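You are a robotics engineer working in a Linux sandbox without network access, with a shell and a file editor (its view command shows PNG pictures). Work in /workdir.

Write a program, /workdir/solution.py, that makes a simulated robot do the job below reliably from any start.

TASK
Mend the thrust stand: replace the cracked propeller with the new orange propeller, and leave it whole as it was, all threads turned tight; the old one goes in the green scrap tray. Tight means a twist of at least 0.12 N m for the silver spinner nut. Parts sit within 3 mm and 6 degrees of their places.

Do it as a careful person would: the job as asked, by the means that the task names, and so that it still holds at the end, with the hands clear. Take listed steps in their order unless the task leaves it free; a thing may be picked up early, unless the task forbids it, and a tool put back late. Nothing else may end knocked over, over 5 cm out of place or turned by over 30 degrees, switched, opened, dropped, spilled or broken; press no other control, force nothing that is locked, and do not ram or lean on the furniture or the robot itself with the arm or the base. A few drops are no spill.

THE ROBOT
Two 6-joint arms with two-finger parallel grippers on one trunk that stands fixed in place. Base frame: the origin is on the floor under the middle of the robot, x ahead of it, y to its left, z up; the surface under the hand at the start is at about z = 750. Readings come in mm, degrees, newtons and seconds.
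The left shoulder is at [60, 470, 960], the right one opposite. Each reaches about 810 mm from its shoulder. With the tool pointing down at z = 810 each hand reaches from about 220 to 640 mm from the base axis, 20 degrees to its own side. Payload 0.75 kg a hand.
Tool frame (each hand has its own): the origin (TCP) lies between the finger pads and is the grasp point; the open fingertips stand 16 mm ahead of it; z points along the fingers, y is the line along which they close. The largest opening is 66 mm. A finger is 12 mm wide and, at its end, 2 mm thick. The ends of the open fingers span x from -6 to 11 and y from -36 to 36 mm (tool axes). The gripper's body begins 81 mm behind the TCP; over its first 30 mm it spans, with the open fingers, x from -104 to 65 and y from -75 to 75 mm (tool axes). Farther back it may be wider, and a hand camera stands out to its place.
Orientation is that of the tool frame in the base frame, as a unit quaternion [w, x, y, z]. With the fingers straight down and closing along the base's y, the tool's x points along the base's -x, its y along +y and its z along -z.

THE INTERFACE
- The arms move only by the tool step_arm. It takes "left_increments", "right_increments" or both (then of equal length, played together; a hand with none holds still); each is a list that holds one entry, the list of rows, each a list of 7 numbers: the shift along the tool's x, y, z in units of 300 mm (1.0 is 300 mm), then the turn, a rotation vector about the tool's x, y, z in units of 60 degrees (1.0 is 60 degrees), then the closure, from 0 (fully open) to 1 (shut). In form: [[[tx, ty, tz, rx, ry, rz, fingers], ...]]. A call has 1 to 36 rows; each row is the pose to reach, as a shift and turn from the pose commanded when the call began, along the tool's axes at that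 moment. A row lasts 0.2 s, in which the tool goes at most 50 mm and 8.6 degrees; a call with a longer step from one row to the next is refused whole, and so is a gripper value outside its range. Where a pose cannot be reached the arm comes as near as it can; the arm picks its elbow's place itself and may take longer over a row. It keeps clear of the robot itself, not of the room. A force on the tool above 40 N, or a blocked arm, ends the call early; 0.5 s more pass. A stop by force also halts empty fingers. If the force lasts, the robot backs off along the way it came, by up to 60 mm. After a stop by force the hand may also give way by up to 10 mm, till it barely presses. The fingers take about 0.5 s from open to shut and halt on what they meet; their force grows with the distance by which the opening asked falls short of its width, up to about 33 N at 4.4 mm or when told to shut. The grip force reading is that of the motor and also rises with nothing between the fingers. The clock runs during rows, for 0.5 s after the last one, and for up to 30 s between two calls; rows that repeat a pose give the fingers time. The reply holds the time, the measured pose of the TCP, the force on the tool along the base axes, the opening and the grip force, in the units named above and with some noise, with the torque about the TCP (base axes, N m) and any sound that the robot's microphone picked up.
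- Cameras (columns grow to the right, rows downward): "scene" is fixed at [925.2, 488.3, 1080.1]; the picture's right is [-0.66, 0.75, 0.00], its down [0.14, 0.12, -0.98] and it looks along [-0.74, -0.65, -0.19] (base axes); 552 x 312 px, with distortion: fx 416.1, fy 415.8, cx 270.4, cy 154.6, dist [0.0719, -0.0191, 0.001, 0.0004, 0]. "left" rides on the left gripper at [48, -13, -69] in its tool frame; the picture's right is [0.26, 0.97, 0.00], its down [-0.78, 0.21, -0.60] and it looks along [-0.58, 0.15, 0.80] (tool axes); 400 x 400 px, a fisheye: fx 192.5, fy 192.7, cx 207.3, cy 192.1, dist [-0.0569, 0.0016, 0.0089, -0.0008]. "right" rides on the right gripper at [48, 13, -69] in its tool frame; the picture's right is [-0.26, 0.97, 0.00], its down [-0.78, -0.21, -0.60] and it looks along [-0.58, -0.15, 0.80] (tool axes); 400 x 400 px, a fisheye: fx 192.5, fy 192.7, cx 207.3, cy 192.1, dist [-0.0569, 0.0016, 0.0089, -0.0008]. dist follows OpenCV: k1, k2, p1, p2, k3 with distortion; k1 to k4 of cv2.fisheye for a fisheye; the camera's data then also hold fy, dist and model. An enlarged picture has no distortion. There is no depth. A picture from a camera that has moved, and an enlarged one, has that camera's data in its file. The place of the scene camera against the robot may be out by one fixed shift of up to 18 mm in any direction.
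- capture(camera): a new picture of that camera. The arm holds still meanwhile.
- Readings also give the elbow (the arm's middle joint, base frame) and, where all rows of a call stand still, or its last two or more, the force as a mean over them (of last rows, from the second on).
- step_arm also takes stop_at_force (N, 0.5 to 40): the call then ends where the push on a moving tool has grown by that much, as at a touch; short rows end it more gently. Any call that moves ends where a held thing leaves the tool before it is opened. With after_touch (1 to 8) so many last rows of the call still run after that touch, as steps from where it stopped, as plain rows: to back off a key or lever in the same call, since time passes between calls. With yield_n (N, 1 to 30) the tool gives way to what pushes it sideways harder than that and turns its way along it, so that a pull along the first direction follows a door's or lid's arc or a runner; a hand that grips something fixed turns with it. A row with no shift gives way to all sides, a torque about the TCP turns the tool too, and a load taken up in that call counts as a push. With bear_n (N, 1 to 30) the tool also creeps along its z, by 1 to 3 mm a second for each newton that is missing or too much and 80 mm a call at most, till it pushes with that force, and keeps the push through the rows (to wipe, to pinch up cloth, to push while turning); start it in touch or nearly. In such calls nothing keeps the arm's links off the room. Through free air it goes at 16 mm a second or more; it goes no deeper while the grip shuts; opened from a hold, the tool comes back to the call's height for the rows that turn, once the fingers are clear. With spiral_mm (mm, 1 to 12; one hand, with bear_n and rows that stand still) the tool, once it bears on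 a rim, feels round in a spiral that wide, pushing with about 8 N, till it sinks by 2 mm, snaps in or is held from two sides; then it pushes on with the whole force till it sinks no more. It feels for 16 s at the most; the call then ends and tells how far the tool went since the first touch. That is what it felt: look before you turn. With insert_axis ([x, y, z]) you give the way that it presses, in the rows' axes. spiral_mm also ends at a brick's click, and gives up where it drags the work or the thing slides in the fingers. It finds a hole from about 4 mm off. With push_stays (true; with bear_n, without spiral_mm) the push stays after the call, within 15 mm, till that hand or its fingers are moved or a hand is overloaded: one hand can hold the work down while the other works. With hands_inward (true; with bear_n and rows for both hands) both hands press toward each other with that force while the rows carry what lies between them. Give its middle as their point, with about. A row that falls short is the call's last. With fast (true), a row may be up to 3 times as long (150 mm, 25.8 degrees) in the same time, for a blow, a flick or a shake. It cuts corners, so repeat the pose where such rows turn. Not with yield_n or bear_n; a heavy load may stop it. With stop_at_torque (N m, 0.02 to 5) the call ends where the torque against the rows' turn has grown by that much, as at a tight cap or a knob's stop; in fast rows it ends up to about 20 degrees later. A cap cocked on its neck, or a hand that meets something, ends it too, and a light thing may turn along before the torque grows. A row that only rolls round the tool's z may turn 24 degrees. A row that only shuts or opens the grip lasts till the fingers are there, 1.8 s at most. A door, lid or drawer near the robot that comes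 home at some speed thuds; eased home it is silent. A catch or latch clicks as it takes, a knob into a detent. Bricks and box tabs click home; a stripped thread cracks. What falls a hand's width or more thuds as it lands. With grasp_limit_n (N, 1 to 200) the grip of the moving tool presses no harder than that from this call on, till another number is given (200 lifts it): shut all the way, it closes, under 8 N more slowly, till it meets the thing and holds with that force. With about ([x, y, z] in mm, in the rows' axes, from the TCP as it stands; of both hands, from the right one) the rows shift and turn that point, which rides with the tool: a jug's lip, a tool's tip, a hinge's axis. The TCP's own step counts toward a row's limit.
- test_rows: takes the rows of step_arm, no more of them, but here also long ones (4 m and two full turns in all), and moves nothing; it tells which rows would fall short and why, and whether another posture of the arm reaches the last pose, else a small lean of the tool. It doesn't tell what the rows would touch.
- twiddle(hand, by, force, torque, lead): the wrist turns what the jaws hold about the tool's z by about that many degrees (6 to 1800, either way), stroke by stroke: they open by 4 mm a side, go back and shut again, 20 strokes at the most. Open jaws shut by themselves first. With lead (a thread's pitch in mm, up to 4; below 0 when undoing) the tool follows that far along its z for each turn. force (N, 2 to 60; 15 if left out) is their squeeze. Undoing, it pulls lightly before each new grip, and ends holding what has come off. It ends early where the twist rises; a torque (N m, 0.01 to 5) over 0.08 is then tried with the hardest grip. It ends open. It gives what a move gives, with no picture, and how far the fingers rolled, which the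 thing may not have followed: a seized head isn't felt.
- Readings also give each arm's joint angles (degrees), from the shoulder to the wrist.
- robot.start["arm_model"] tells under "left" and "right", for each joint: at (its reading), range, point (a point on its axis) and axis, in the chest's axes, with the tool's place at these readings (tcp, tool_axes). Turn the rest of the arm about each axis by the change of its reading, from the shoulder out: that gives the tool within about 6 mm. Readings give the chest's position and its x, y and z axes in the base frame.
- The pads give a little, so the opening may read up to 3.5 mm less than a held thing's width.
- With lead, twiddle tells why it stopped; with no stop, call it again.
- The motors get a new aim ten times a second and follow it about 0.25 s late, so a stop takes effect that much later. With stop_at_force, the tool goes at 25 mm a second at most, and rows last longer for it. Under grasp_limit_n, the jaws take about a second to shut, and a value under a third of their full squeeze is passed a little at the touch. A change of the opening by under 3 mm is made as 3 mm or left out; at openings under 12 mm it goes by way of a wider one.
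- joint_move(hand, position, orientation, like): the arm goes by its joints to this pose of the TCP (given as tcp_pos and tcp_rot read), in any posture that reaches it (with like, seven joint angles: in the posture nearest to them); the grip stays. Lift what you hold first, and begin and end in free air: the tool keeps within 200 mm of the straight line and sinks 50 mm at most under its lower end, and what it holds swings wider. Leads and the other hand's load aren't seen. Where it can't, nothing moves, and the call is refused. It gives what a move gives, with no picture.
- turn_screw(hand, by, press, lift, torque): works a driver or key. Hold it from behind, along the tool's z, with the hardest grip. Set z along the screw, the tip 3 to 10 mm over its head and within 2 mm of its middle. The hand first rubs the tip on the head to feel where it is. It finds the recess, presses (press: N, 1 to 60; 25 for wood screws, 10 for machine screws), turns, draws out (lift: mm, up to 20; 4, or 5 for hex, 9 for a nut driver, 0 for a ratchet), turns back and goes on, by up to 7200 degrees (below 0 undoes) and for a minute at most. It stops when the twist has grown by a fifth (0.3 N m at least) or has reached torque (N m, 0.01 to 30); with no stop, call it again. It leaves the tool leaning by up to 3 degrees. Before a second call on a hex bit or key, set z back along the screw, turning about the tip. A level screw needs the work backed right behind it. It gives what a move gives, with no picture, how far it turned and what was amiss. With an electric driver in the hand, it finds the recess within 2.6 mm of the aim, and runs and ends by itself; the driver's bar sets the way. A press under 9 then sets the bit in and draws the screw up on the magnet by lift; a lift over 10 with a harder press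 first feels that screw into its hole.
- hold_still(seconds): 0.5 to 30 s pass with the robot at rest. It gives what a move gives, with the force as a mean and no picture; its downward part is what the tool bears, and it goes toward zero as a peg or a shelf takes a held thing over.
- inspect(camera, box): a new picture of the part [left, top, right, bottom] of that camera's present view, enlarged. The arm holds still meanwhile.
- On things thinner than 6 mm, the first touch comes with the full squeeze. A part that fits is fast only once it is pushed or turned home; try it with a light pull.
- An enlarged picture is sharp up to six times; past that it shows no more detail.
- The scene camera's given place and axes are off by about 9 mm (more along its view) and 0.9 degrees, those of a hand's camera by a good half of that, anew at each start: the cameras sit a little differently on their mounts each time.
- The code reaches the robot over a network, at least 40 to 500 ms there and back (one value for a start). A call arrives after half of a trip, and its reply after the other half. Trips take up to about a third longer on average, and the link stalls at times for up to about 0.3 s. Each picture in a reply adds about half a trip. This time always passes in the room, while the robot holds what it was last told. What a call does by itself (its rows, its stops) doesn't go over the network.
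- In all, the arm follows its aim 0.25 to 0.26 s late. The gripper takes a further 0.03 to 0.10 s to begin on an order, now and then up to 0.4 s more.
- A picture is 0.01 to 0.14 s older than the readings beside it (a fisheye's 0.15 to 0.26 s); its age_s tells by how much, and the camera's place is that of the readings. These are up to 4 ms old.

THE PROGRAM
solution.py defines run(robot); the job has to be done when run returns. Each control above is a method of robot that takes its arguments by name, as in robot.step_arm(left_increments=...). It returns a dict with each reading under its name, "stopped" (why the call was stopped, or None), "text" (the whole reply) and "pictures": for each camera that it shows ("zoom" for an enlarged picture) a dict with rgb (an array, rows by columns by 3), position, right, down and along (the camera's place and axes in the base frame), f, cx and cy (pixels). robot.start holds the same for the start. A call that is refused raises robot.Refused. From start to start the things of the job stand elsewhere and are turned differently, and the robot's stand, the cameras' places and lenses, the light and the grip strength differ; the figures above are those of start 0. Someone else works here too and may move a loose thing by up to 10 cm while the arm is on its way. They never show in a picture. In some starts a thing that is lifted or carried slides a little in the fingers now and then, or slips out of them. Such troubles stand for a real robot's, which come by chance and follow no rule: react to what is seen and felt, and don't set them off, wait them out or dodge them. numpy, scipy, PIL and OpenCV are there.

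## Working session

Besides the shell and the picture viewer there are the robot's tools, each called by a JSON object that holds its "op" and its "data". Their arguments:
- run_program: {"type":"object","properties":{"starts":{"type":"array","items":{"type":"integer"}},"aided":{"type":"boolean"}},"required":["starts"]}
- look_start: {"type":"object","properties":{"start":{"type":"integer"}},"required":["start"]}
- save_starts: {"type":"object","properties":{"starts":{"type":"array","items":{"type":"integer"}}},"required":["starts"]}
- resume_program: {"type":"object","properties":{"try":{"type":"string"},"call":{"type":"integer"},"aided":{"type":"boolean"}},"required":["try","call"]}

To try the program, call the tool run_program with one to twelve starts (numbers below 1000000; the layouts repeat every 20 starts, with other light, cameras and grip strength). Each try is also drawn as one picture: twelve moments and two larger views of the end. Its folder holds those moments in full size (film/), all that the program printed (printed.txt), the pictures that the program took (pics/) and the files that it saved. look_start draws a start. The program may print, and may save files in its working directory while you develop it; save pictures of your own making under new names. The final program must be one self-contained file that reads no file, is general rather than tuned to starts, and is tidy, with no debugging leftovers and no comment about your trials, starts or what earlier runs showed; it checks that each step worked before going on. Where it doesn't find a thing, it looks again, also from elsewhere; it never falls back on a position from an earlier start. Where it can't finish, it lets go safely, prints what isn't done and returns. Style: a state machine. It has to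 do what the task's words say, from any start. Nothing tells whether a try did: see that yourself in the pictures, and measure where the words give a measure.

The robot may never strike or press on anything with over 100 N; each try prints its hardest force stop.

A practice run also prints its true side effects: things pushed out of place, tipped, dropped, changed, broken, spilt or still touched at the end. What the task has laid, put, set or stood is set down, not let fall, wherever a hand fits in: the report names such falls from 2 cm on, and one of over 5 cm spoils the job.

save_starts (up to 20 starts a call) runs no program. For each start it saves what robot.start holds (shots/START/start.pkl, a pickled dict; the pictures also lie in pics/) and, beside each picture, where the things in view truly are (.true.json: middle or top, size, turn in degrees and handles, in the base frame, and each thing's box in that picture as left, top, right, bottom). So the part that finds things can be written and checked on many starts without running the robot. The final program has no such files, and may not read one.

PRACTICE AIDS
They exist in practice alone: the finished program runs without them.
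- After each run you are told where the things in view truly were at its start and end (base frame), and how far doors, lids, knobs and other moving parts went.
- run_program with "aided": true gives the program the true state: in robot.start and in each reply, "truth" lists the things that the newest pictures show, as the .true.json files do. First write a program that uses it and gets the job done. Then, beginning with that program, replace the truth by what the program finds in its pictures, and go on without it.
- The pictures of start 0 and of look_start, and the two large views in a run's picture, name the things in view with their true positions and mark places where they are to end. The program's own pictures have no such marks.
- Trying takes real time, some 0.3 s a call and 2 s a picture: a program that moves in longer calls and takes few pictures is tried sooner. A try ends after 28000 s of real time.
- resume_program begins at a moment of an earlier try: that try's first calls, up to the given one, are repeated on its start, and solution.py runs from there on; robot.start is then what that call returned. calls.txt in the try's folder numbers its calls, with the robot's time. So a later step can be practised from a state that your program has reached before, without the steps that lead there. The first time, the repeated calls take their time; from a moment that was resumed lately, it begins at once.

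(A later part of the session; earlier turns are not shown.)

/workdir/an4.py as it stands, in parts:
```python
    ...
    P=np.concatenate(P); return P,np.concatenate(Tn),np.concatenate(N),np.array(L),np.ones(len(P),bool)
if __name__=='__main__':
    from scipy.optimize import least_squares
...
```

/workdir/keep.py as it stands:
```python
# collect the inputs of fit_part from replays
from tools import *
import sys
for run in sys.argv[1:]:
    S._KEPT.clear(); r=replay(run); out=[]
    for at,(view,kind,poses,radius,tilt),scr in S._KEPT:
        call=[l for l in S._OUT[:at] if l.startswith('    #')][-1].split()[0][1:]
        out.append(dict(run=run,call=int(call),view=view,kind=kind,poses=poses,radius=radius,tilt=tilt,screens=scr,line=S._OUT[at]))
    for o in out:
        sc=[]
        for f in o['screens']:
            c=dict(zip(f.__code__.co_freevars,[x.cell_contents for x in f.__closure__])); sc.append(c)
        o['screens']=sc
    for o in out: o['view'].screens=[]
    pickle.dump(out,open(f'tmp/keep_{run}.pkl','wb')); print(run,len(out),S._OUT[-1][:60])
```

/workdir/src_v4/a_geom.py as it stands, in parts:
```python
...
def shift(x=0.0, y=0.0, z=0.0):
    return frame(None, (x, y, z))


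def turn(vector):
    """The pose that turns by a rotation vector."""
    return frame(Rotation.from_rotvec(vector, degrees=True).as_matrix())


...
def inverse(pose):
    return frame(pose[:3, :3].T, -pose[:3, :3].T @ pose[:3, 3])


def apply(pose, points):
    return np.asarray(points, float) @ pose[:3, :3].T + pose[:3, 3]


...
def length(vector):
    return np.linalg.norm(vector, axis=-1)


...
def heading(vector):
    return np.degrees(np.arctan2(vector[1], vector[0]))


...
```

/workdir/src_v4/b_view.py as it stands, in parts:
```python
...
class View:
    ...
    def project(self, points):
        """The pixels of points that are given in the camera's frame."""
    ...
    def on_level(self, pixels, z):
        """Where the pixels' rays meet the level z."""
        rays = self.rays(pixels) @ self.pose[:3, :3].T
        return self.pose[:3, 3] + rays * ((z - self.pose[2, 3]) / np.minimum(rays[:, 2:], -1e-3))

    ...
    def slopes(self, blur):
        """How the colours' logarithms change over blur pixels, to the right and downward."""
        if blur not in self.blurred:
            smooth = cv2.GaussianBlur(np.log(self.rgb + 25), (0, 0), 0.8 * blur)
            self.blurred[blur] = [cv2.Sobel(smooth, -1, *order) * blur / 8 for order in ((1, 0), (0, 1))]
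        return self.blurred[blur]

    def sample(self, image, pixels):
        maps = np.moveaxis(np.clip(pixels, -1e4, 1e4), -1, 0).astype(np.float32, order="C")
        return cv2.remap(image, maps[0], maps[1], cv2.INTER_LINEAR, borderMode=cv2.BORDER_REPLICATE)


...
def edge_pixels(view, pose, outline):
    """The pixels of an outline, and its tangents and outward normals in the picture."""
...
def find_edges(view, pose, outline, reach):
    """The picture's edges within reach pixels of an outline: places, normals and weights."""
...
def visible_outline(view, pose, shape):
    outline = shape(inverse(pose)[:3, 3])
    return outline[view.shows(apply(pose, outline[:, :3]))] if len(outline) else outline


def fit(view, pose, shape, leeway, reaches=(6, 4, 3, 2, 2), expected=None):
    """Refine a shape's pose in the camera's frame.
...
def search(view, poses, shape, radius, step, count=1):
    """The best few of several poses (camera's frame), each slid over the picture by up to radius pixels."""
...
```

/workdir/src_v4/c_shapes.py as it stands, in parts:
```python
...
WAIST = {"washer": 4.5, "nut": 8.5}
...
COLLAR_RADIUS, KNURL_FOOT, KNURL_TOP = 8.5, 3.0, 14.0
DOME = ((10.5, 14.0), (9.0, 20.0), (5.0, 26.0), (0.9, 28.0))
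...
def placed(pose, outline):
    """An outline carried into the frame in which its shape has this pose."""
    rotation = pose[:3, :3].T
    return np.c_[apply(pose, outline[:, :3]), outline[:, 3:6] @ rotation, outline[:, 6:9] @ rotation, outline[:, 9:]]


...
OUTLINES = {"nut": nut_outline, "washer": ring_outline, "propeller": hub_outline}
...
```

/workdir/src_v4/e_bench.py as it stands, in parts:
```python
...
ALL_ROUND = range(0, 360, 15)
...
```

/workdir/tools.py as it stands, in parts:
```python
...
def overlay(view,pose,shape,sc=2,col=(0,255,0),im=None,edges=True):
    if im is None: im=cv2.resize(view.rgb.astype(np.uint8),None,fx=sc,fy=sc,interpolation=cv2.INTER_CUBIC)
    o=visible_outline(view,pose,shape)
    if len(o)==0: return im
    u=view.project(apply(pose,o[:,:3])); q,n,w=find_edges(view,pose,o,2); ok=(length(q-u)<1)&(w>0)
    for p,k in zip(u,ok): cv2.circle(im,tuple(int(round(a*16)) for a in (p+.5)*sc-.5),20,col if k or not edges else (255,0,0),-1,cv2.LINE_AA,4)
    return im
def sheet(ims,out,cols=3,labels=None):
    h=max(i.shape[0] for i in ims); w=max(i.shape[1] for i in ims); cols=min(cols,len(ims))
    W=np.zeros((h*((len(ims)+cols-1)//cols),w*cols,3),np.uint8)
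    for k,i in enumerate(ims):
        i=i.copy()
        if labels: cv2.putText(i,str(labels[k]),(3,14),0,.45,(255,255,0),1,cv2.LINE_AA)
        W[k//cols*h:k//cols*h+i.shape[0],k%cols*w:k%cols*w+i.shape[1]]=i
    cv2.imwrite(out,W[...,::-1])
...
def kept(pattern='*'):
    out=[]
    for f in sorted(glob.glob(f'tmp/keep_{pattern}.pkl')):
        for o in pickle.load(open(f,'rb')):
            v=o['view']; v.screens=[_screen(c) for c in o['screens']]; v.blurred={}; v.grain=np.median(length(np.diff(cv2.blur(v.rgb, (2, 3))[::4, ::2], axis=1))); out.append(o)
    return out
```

View /workdir/tmp/o.png

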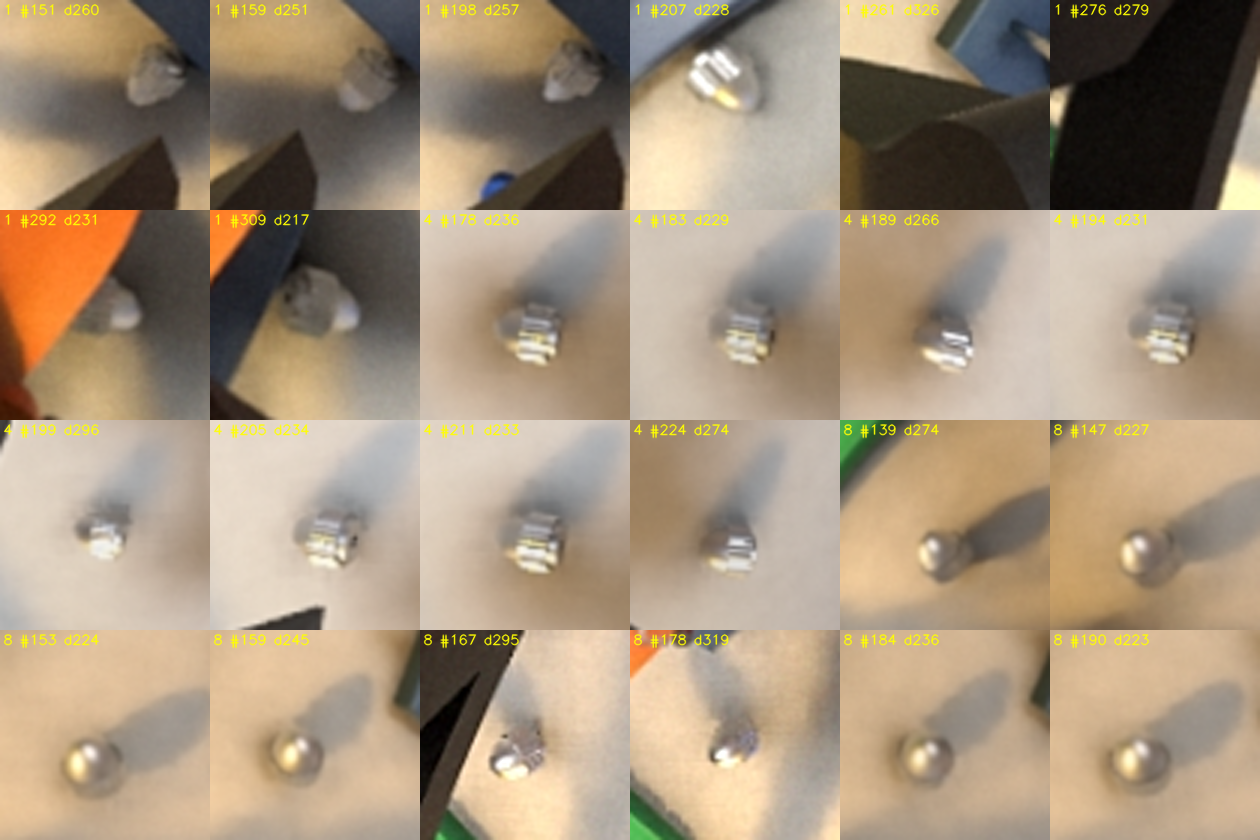

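```bash
cd /workdir && ls tmp/keep_* ; time python3 keep.py 024_start1 & cd /workdir && (python3 keep.py 024_start4; python3 keep.py 024_start8); wait
```

```text
tmp/keep_022_start12.pkl
tmp/keep_022_start13.pkl
tmp/keep_022_start7.pkl
park_nut: dropped
park_washer: dropped
fit_nut: no hand can move the spinner nut
fit_nut: no hand can move the spinner nut
fit_nut: no hand can move the spinner nut
fit_nut: no hand can move the spinner nut
fit_nut: no hand can move the spinner nut
fit_nut: no hand can move the spinner nut
fit_nut: no hand can move the spinner nut
fit_nut: no hand can move the spinner nut
fit_nut: no hand can move the spinner nut
fit_nut: no hand can move the spinner nut
fit_nut: no hand can move the spinner nut
fit_nut: no hand can move the spinner nut
fit_nut: no hand can move the spinner nut
Not done: fit the nut; turn the nut tight; check the finished work
024_start1 62 ===== give_up
park_nut: dropped
park_washer: dropped
fit_nut: the left arm was stopped: stopped in row 8 (left hand): the force on the tool passed its limit at 41 N (the readings are from after the stop); the commanded pose is now the measured one
fit_nut: the left arm was stopped: stopped in row 7 (left hand): the force on the tool passed its limit at 41 N (the readings are from after the stop); the commanded pose is now the measured one
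fit_nut: the left arm was stopped: stopped in row 7 (left hand): the force on the tool passed its limit at 80 N (the readings are from after the stop); the commanded pose is now the measured one
fit_nut: the left arm was stopped: stopped in row 8 (left hand): the force on the tool passed its limit at 54 N (the readings are from after the stop); the commanded pose is now the measured one
fit_nut: the left arm was stopped: stopped in row 7 (left hand): the force on the tool passed its limit at 40 N (the readings are from after the stop); the commanded pose is now the measured one
fit_nut: the left arm was stopped: stopped in row 7 (left hand): the force on the tool passed its limit at 40 N (the readings are from after the stop); the commanded pose is now the measured one
fit_nut: the left arm was stopped: stopped in row 7 (left hand): the force on the tool passed its limit at 40 N (the readings are from after the stop); the commanded pose is now the measured one
fit_nut: the left arm was stopped: stopped in row 7 (left hand): the force on the tool passed its limit at 40 N (the readings are from after the stop); the commanded pose is now the measured one
fit_nut: the left arm was stopped: stopped in row 7 (left hand): the force on the tool passed its limit at 40 N (the readings are from after the stop); the commanded pose is now the measured one
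fit_nut: the left arm was stopped: stopped in row 8 (left hand): the force on the tool passed its limit at 46 N (the readings are from after the stop); the commanded pose is now the measured one
fit_nut: the left arm was stopped: stopped in row 8 (left hand): the force on the tool passed its limit at 46 N (the readings are from after the stop); the commanded pose is now the measured one
fit_nut: the left arm was stopped: stopped in row 8 (left hand): the force on the tool passed its limit at 62 N (the readings are from after the stop); the commanded pose is now the measured one
fit_nut: the left arm was stopped: stopped in row 8 (left hand): the force on the tool passed its limit at 47 N (the readings are from after the stop); the commanded pose is now the measured one
Not done: fit the nut; turn the nut tight; check the finished work
024_start4 137 !#892 None ['stops so far: 13, the hardest at 80 N'] [300.0,
park_nut: dropped
park_washer: dropped
fit_nut: no hand can move the spinner nut
fit_nut: no hand can move the spinner nut
fit_nut: no hand can move the spinner nut
fit_nut: no hand can move the spinner nut
fit_nut: no hand can move the spinner nut
fit_nut: no hand can move the spinner nut
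fit_nut: no hand can move the spinner nut
fit_nut: no hand can move the spinner nut
fit_nut: no hand can move the spinner nut
fit_nut: no hand can move the spinner nut
fit_nut: no hand can move the spinner nut
fit_nut: no hand can move the spinner nut
fit_nut: no hand can move the spinner nut
Not done: fit the nut; turn the nut tight; check the finished work
024_start8 106 ===== give_up
real	1m45.094s
user	1m34.457s
sys	0m9.371s
```

```bash
cd /workdir && cat > an29.py <<'EOF'
from tools import *
K=[o for o in kept('024*') if o['kind']=='nut' and len(o['poses'])>1]
print(len(K))
ims=[];lab=[];seen=[];out=[]
for o in K:
    c=(o['poses'][0]@shift(z=8.5))[:3,3]
    if any(r==o['run'] and length(c-p)<4 for r,p in seen): continue
    seen.append((o['run'],c)); out.append(o)
    ims.append(cv2.resize(o['view'].rgb.astype(np.uint8),(150,150),interpolation=cv2.INTER_AREA)); lab.append(f"{len(ims)-1} {o['run'][-1]} {o['line'].split()[3]}")
print(len(ims),out[0]['view'].rgb.shape)
sheet(ims,'tmp/o.png',9,lab)
EOF
python3 an29.py
```

```text
112
81 (400, 400, 3)
```

View /workdir/tmp/o.png

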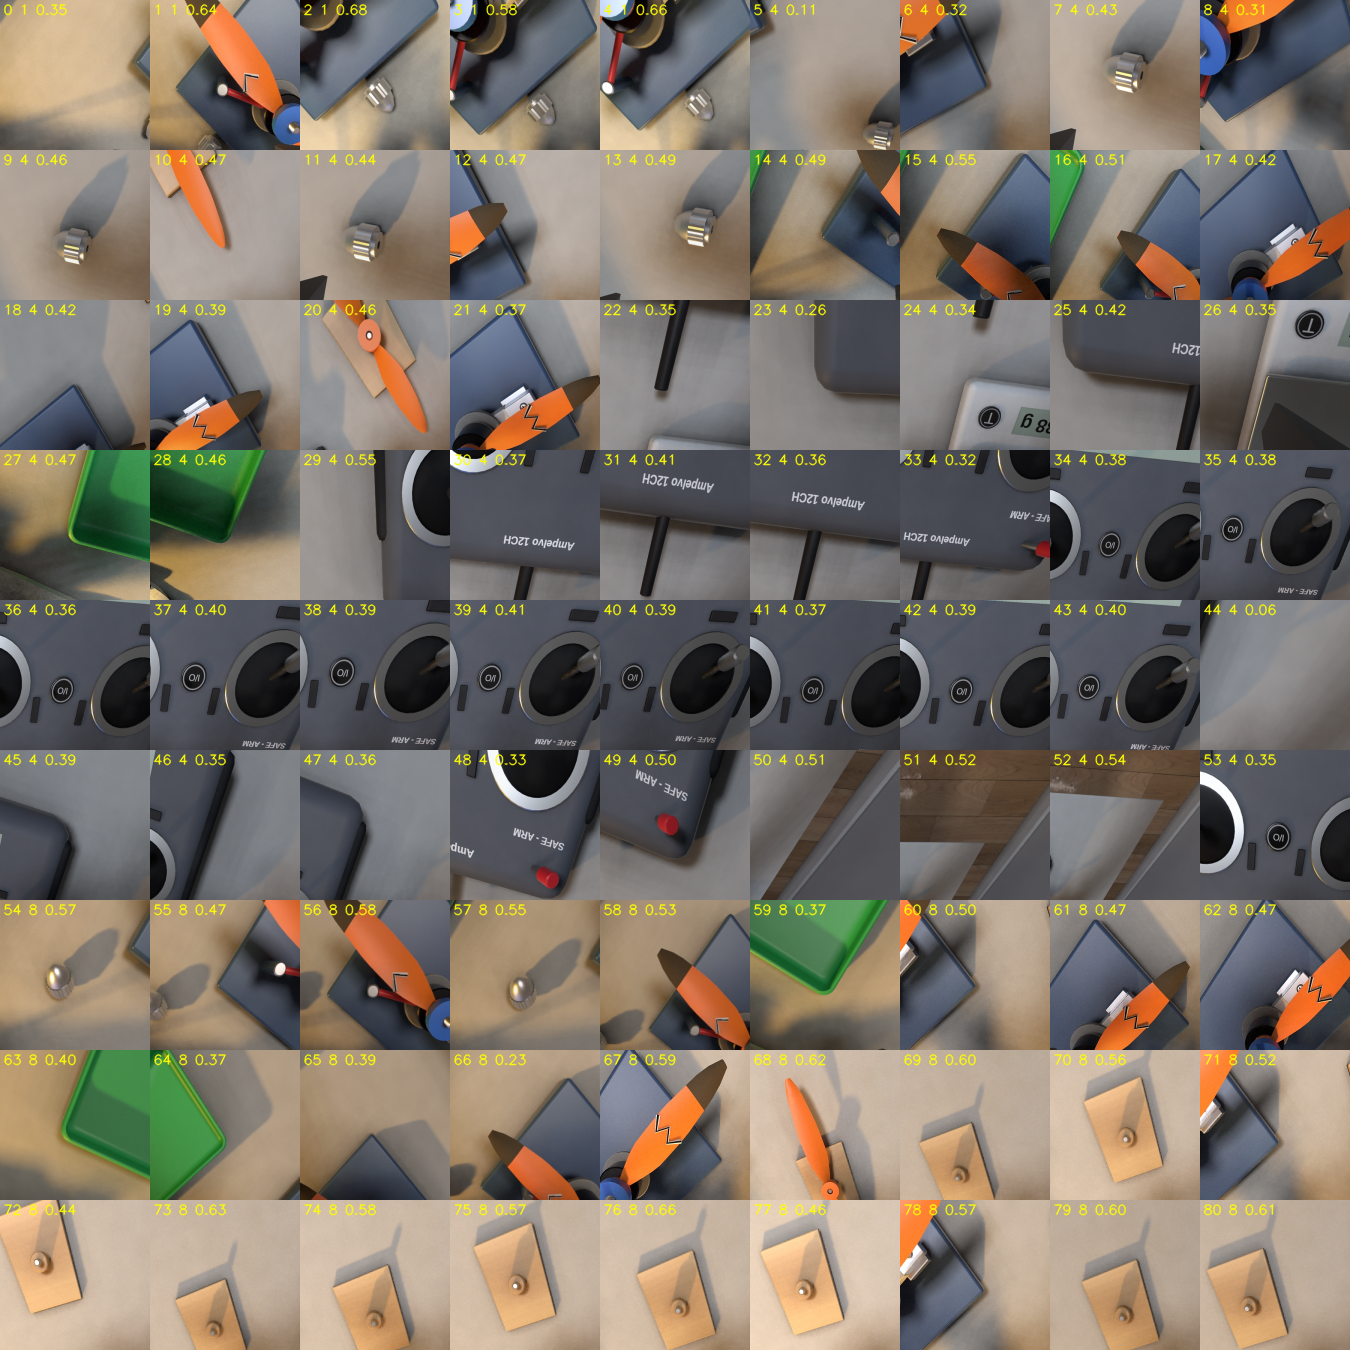

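```bash
cd /workdir && cat > an30.py <<'EOF'
from tools import *
import time
from multiprocessing import Pool
PROFILE={'nut':((COLLAR_RADIUS,0),(11.5,KNURL_FOOT),(11.5,KNURL_TOP),*DOME)}
def rest_pose(kind,tilt):
    pose=turn(Y*tilt)@shift(z=-WAIST[kind])
    return shift(z=-apply(pose,[(r,0,z) for r,z in PROFILE[kind]])[:,2].min())@pose
def aligned(view,pose,shape):
    o=visible_outline(view,pose,shape)
    if len(o)<8: return 0,0,0
    u,t,n=edge_pixels(view,pose,o); q,_,w=find_edges(view,pose,o,2); on=(length(q-u)<1)&(w>0)
    g=[view.sample(s,q[:,None])[:,0] for s in view.slopes(1.5)]
    a=length(g[0]*n[:,:1]+g[1]*n[:,1:]); b=length(g[0]*t[:,:1]+g[1]*t[:,1:])
    return on.mean(),(on&(b<0.35*a)).mean(),(on&(b<0.6*a)).mean()
def ident(view,spot,kind='nut'):
    res=[]
    for tilt in (0,44,90,109):
        rest=rest_pose(kind,tilt)
        shape=lambda eye,rest=rest: placed(rest,OUTLINES[kind](apply(inverse(rest),eye)))
        poses=[inverse(view.pose)@spot@turn(Z*yaw) for yaw in (ALL_ROUND if tilt else (0,))]
        px=20*view.focal[0]/length(poses[0][:3,3])
        for st in search(view,poses,shape,px,max(px/24,2),5):
            w=view.pose@st; eye=view.pose[:3,3]; w[:3,3]=eye+(w[:3,3]-eye)*(spot[2,3]-eye[2])/(w[2,3]-eye[2])
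            p,s,c=fit(view,inverse(view.pose)@w,shape,(10,10,0.5,0.1,0.1,10),(8,6,4,3,3))
            res.append((aligned(view,p,shape)[1],s,c,tilt,p@rest,aligned(view,p,shape)[2],(view.pose@p)[2,3]))
    return sorted(res,key=lambda r:-r[0]*(r[2]>25))
K=[o for o in kept('0*') if o['kind']=='nut' and len(o['poses'])>1]
seen=[];out=[]
for o in K:
    c=(o['poses'][0]@shift(z=8.5))[:3,3]
    if any(r==o['run'] and length(c-p)<4 for r,p in seen): continue
    seen.append((o['run'],c)); o['spot']=shift(c[0],c[1],750); out.append(o)
def job(i):
    o=out[i]; return ident(o['view'],o['spot'])
if __name__=='__main__':
    t=time.time(); R=Pool(2).map(job,range(len(out))); print(time.time()-t)
    order=sorted(range(len(out)),key=lambda i:-R[i][0][0]); ims=[];lab=[]
    for i in order[:24]:
        r=R[i][0]; v=out[i]['view']; im=overlay(v,r[4],nut_outline,1); u=v.project(apply(r[4],[Z*12]))[0].astype(int).clip(100,300)
        ims.append(im[u[1]-100:u[1]+100,u[0]-100:u[0]+100].copy()); lab.append(f"{i} t{r[3]} {r[0]:.2f} {r[5]:.2f} {r[1]:.2f} z{r[6]-750:.0f}")
    sheet(ims,'tmp/o.png',6,lab)
EOF
python3 an30.py
```

```text
97.46845078468323
```

View /workdir/tmp/o.png

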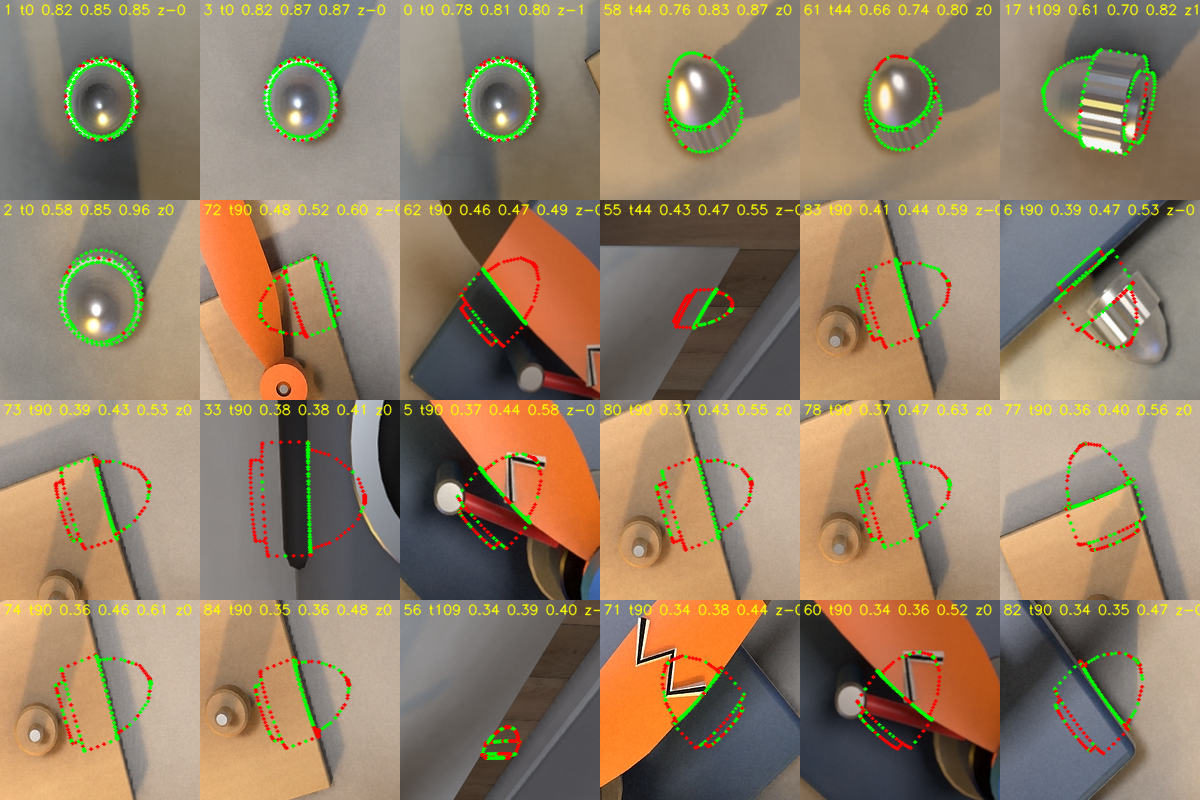

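```bash
cd /workdir && cat > an31.py <<'EOF'
from an30 import *
def agreement(view, pose, shape, blur=1.5):
    """The share of a shape's outline along which the picture has an edge that runs the same way."""
    o = visible_outline(view, pose, shape)
    if len(o) < 25: return 0.0
    pixels, tangents, normals = edge_pixels(view, pose, o)
    keep = np.unique(pixels // 4, axis=0, return_index=True)[1]
    found, _, w = find_edges(view, pose, o, 2)
    g = [view.sample(s, found[:, None])[:, 0] for s in view.slopes(blur)]
    a, b = (length(g[0] * d[:, :1] + g[1] * d[:, 1:]) for d in (normals, tangents))
    return ((length(found - pixels) < 1.2) & (w > 0) & (b < 0.45 * a))[keep].mean()
def edge_maps(view, blur=2, bins=12, cap=CAP if 'CAP' in dir() else 0.02):
    right, down = view.slopes(blur)
    across = [length(right * np.cos(a) + down * np.sin(a)) for a in np.arange(bins) * np.pi / bins]
    return [cv2.dilate(np.clip((across[k] - 1.5*across[k - bins // 2]) / cap, 0, 1).astype(np.float32), np.ones((3, 3))) for k in range(bins)]
def scan(view, maps, pose, shape, radius):
    o = visible_outline(view, pose, shape)
    if len(o) < 25: return 0, pose
    pixels, _, normals = edge_pixels(view, pose, o)
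    keep = np.unique(pixels // 4, axis=0, return_index=True)[1]
    bins = np.round(heading(normals.T) / 15).astype(int) % 12
    scores = sum(maps[k][y:y + 2 * radius + 1:2, x:x + 2 * radius + 1:2] for k, (x, y) in zip(bins[keep], np.round(pixels[keep]).astype(int))) / len(keep)
    slide = 2*np.array(np.unravel_index(scores.argmax(), scores.shape)[::-1]) - radius
    middle = pose[:3,3] + 10*pose[:3,2]
    return scores.max(), (slide, middle, pose)
def ident(view,spot,kind='nut'):
    res=[]; eye=inverse(view.pose)@spot
    radius=int(22*view.focal[0]/length(eye[:3,3])); maps=[np.pad(m,radius) for m in edge_maps(view)]; C=[]
    for tilt in (0,44,90,109):
        rest=rest_pose(kind,tilt)
        shape=lambda eye,rest=rest: placed(rest,OUTLINES[kind](apply(inverse(rest),eye)))
        for yaw in (range(0,360,12) if tilt else (0,)):
            s,r=scan(view,maps,eye@turn(Z*yaw),shape,radius)
            if s>0: C.append((s,r,tilt,rest,shape))
    for s0,(slide,mid,pose),tilt,rest,shape in sorted(C,key=lambda c:-c[0])[:6]:
        to=view.on_level(view.project(mid)+slide,spot[2,3]+10)[0]
        st=inverse(view.pose)@shift(*(to-apply(view.pose,mid)))@view.pose@pose
        p,s,c=fit(view,st,shape,(10,10,0.7,0.1,0.1,10),(4,3,3,2))
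        res.append((agreement(view,p,shape),s,c,tilt,p@rest,s0,(view.pose@p)[2,3]))
    return sorted(res,key=lambda r:-r[0]*(r[2]>25)) or [(0,0,0,0,eye,0,0)]
def job(i):
    o=out[i]; return ident(o['view'],o['spot'])
if __name__=='__main__':
    t=time.time(); R=Pool(2).map(job,range(len(out))); print(time.time()-t)
    order=sorted(range(len(out)),key=lambda i:-R[i][0][0]); ims=[];lab=[]
    for i in order[:24]:
        r=R[i][0]; v=out[i]['view']; im=overlay(v,r[4],nut_outline,1); u=v.project(apply(r[4],[Z*12]))[0].astype(int).clip(100,300)
        ims.append(im[u[1]-100:u[1]+100,u[0]-100:u[0]+100].copy()); lab.append(f"{i} t{r[3]} {r[0]:.2f} {r[5]:.2f} {r[1]:.2f} z{r[6]-750:.0f}")
    sheet(ims,'tmp/o.png',6,lab)
EOF
python3 an31.py
```

```text
23.010096311569214
```

View /workdir/tmp/o.png

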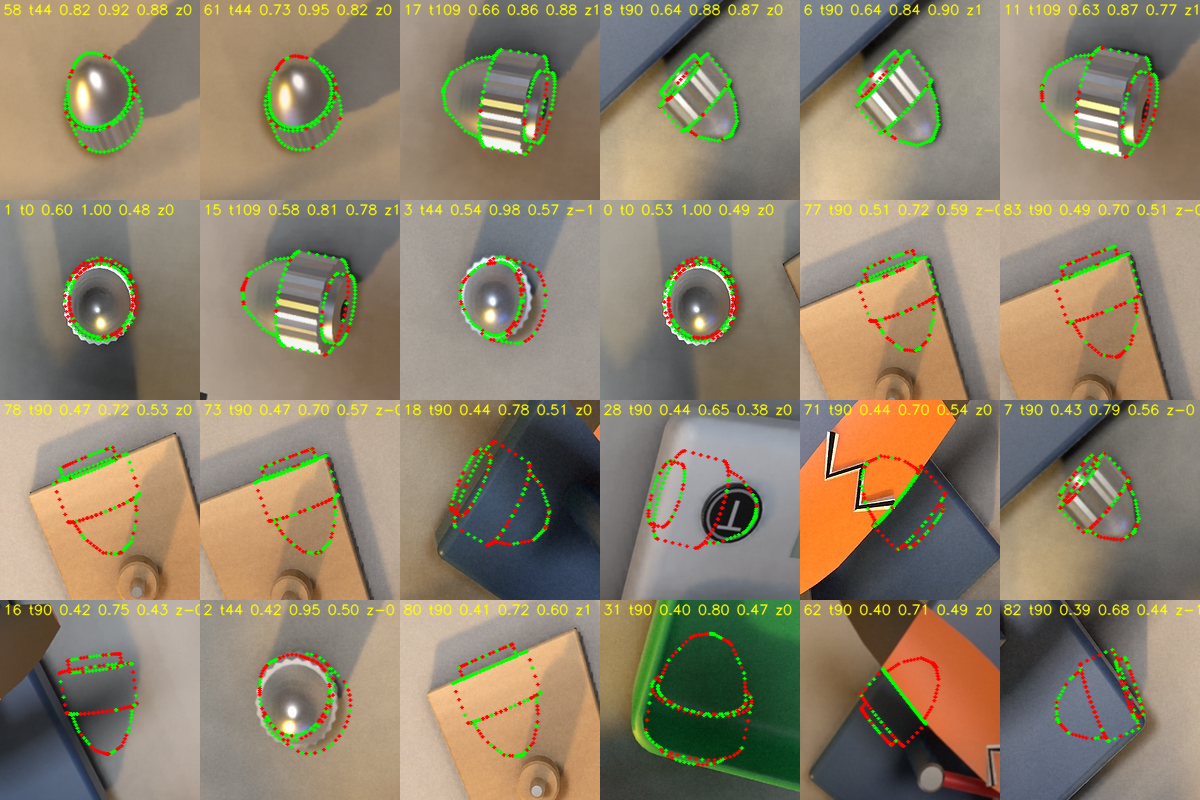

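```bash
cd /workdir && cat > an32.py <<'EOF'
from an30 import *
POS=[0,1,2,3,6,7,8,11,13,15,17,58,61]
def edge_maps(view, blur, cap, dil, pen):
    right, down = view.slopes(blur)
    across = [length(right * np.cos(a) + down * np.sin(a)) for a in np.arange(12) * np.pi / 12]
    m=[np.maximum(across[k] - pen*across[k - 6],0) for k in range(12)]
    m=[(x/(x+cap)).astype(np.float32) for x in m]
    return [cv2.dilate(x, np.ones((dil, dil))) for x in m]
def marks(view,pose,shape):
    o = visible_outline(view, pose, shape)
    if len(o) < 25: return None
    pixels, _, normals = edge_pixels(view, pose, o)
    keep = np.unique(pixels // 4, axis=0, return_index=True)[1]
    return (np.round(heading(normals.T) / 15).astype(int) % 12)[keep], np.round(pixels[keep]).astype(int)
def scan(view, maps, pose, shape, radius):
    m=marks(view,pose,shape)
    if m is None: return 0,pose
    scores = sum(maps[k][y:y + 2 * radius + 1:2, x:x + 2 * radius + 1:2] for k, (x, y) in zip(*m)) / len(m[0])
    slide = 2*np.array(np.unravel_index(scores.argmax(), scores.shape)[::-1]) - radius
    return scores.max(), (slide, pose[:3,3] + 10*pose[:3,2], pose)
def agreement(view, pose, shape, blur=1.5,ratio=.45,tol=1.2):
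    o = visible_outline(view, pose, shape)
    if len(o) < 25: return 0.0
    pixels, tangents, normals = edge_pixels(view, pose, o)
    keep = np.unique(pixels // 4, axis=0, return_index=True)[1]
    found, _, w = find_edges(view, pose, o, 2)
    g = [view.sample(s, found[:, None])[:, 0] for s in view.slopes(blur)]
    a, b = (length(g[0] * d[:, :1] + g[1] * d[:, 1:]) for d in (normals, tangents))
    return ((length(found - pixels) < tol) & (w > 0) & (b < ratio * a))[keep].mean()
def ident(view,spot,P,kind='nut'):
    res=[]; eye=inverse(view.pose)@spot
    radius=int(22*view.focal[0]/length(eye[:3,3])); M=edge_maps(view,*P); maps=[np.pad(m,radius) for m in M]; C=[]
    M2=edge_maps(view,1.5,0.02,1,1.0)
    for tilt in (0,44,90,109):
        rest=rest_pose(kind,tilt)
        shape=lambda eye,rest=rest: placed(rest,OUTLINES[kind](apply(inverse(rest),eye)))
        c=[]
        for yaw in (range(0,360,12) if tilt else (0,)):
          for dz in (-6,0,6) if not tilt else (0,):
            s,r=scan(view,maps,eye@shift(z=dz)@turn(Z*yaw),shape,radius)
            if s>0: c.append((s,r,tilt,rest,shape,dz))
        C+=sorted(c,key=lambda c:-c[0])[:3]
    for s0,(slide,mid,pose),tilt,rest,shape,dz in C:
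        to=view.on_level(view.project(mid)+slide,spot[2,3]+10+dz)[0]
        st=inverse(view.pose)@shift(*(to-apply(view.pose,mid)))@view.pose@pose
        p,s,c=fit(view,st,shape,(10,10,1.5,0.1,0.1,10),(6,4,3,3,2))
        m=marks(view,p,shape)
        sc=np.mean([M2[k][y,x] for k,(x,y) in zip(*m)]) if m else 0
        res.append((agreement(view,p,shape,2.0,.6),s,c,tilt,p@rest,sc,(view.pose@p)[2,3],s0))
    return res or [(0,0,0,0,eye,0,0,0)]
def job(a):
    o=out[a[0]]; return ident(o['view'],o['spot'],a[1])
if __name__=='__main__':
  for P in [(2,.02,1,1),(2,.05,1,1),(2,.03,3,1.5)]:
    R=Pool(2).map(job,[(i,P) for i in range(len(out))]); print(P)
    for nm,key in (('agree',lambda r:r[0]),('share',lambda r:r[1]),('soft',lambda r:r[5]),('coarse',lambda r:r[7]),('prod',lambda r:r[5]*r[1])):
        B=[max(r,key=key) for r in R]; print(' ',nm,' '.join(f'{key(B[i]):.2f}/{B[i][3]}' for i in POS),'| neg',np.sort([key(B[i]) for i in range(len(out)) if i not in POS])[::-1][:4])
EOF
python3 an32.py
```

```text
(2, 0.02, 1, 1)
  agree 0.87/0 0.90/0 0.88/0 0.93/0 0.52/90 0.43/109 0.69/90 0.61/109 0.42/109 0.58/109 0.68/109 0.83/44 0.78/44 | neg [0.56 0.55 0.51 0.51]
  share 0.84/0 0.86/0 0.95/0 0.88/0 0.58/90 0.54/0 0.88/90 0.78/109 0.50/109 0.78/109 0.88/109 0.89/44 0.81/44 | neg [0.6  0.59 0.59 0.59]
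  soft 0.95/0 0.95/0 0.81/0 0.93/0 0.59/90 0.57/90 0.65/90 0.59/109 0.51/109 0.59/109 0.66/109 0.72/44 0.66/44 | neg [0.56 0.55 0.54 0.54]
  coarse 0.95/0 0.95/0 0.82/0 0.89/0 0.61/90 0.60/0 0.61/90 0.56/109 0.56/44 0.57/44 0.58/90 0.64/44 0.64/44 | neg [0.63 0.6  0.6  0.6 ]
  prod 0.80/0 0.82/0 0.77/0 0.82/0 0.34/90 0.27/90 0.57/90 0.46/109 0.25/44 0.46/109 0.58/109 0.63/44 0.54/44 | neg [0.28 0.28 0.27 0.25]
(2, 0.05, 1, 1)
  agree 0.87/0 0.90/0 0.88/0 0.93/0 0.52/90 0.43/109 0.69/90 0.61/109 0.58/109 0.58/109 0.68/109 0.83/44 0.79/44 | neg [0.56 0.55 0.54 0.51]
  share 0.84/0 0.86/0 0.95/0 0.88/0 0.58/90 0.54/0 0.88/90 0.78/109 0.78/109 0.78/109 0.88/109 0.89/44 0.81/44 | neg [0.6  0.59 0.59 0.59]
  soft 0.95/0 0.95/0 0.81/0 0.93/0 0.59/90 0.56/90 0.65/90 0.59/109 0.56/109 0.59/109 0.66/109 0.72/44 0.67/44 | neg [0.56 0.55 0.54 0.54]
  coarse 0.88/0 0.89/0 0.69/0 0.79/0 0.51/90 0.46/90 0.50/90 0.43/109 0.42/44 0.43/109 0.44/109 0.48/44 0.49/44 | neg [0.5  0.49 0.48 0.48]
  prod 0.80/0 0.82/0 0.77/0 0.82/0 0.34/90 0.26/44 0.57/90 0.46/109 0.43/109 0.46/109 0.58/109 0.63/44 0.54/44 | neg [0.31 0.28 0.28 0.27]
(2, 0.03, 3, 1.5)
  agree 0.88/0 0.90/0 0.88/0 0.93/0 0.67/90 0.43/109 0.69/90 0.61/109 0.58/109 0.58/109 0.68/109 0.83/44 0.78/44 | neg [0.56 0.5  0.5  0.48]
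  share 0.84/0 0.86/0 0.96/0 0.88/0 0.89/90 0.56/109 0.88/90 0.78/109 0.78/109 0.78/109 0.88/109 0.88/44 0.81/44 | neg [0.6  0.59 0.59 0.57]
  soft 0.95/0 0.95/0 0.81/0 0.93/0 0.62/90 0.56/90 0.65/90 0.59/109 0.56/109 0.59/109 0.66/109 0.72/44 0.66/44 | neg [0.55 0.55 0.54 0.54]
  coarse 0.94/0 0.94/0 0.81/0 0.91/0 0.64/90 0.61/0 0.66/90 0.62/109 0.57/109 0.57/109 0.63/109 0.70/44 0.68/44 | neg [0.62 0.61 0.61 0.61]
  prod 0.80/0 0.82/0 0.77/0 0.82/0 0.55/90 0.26/109 0.57/90 0.46/109 0.43/109 0.46/109 0.58/109 0.63/44 0.54/44 | neg [0.3  0.28 0.27 0.26]
```

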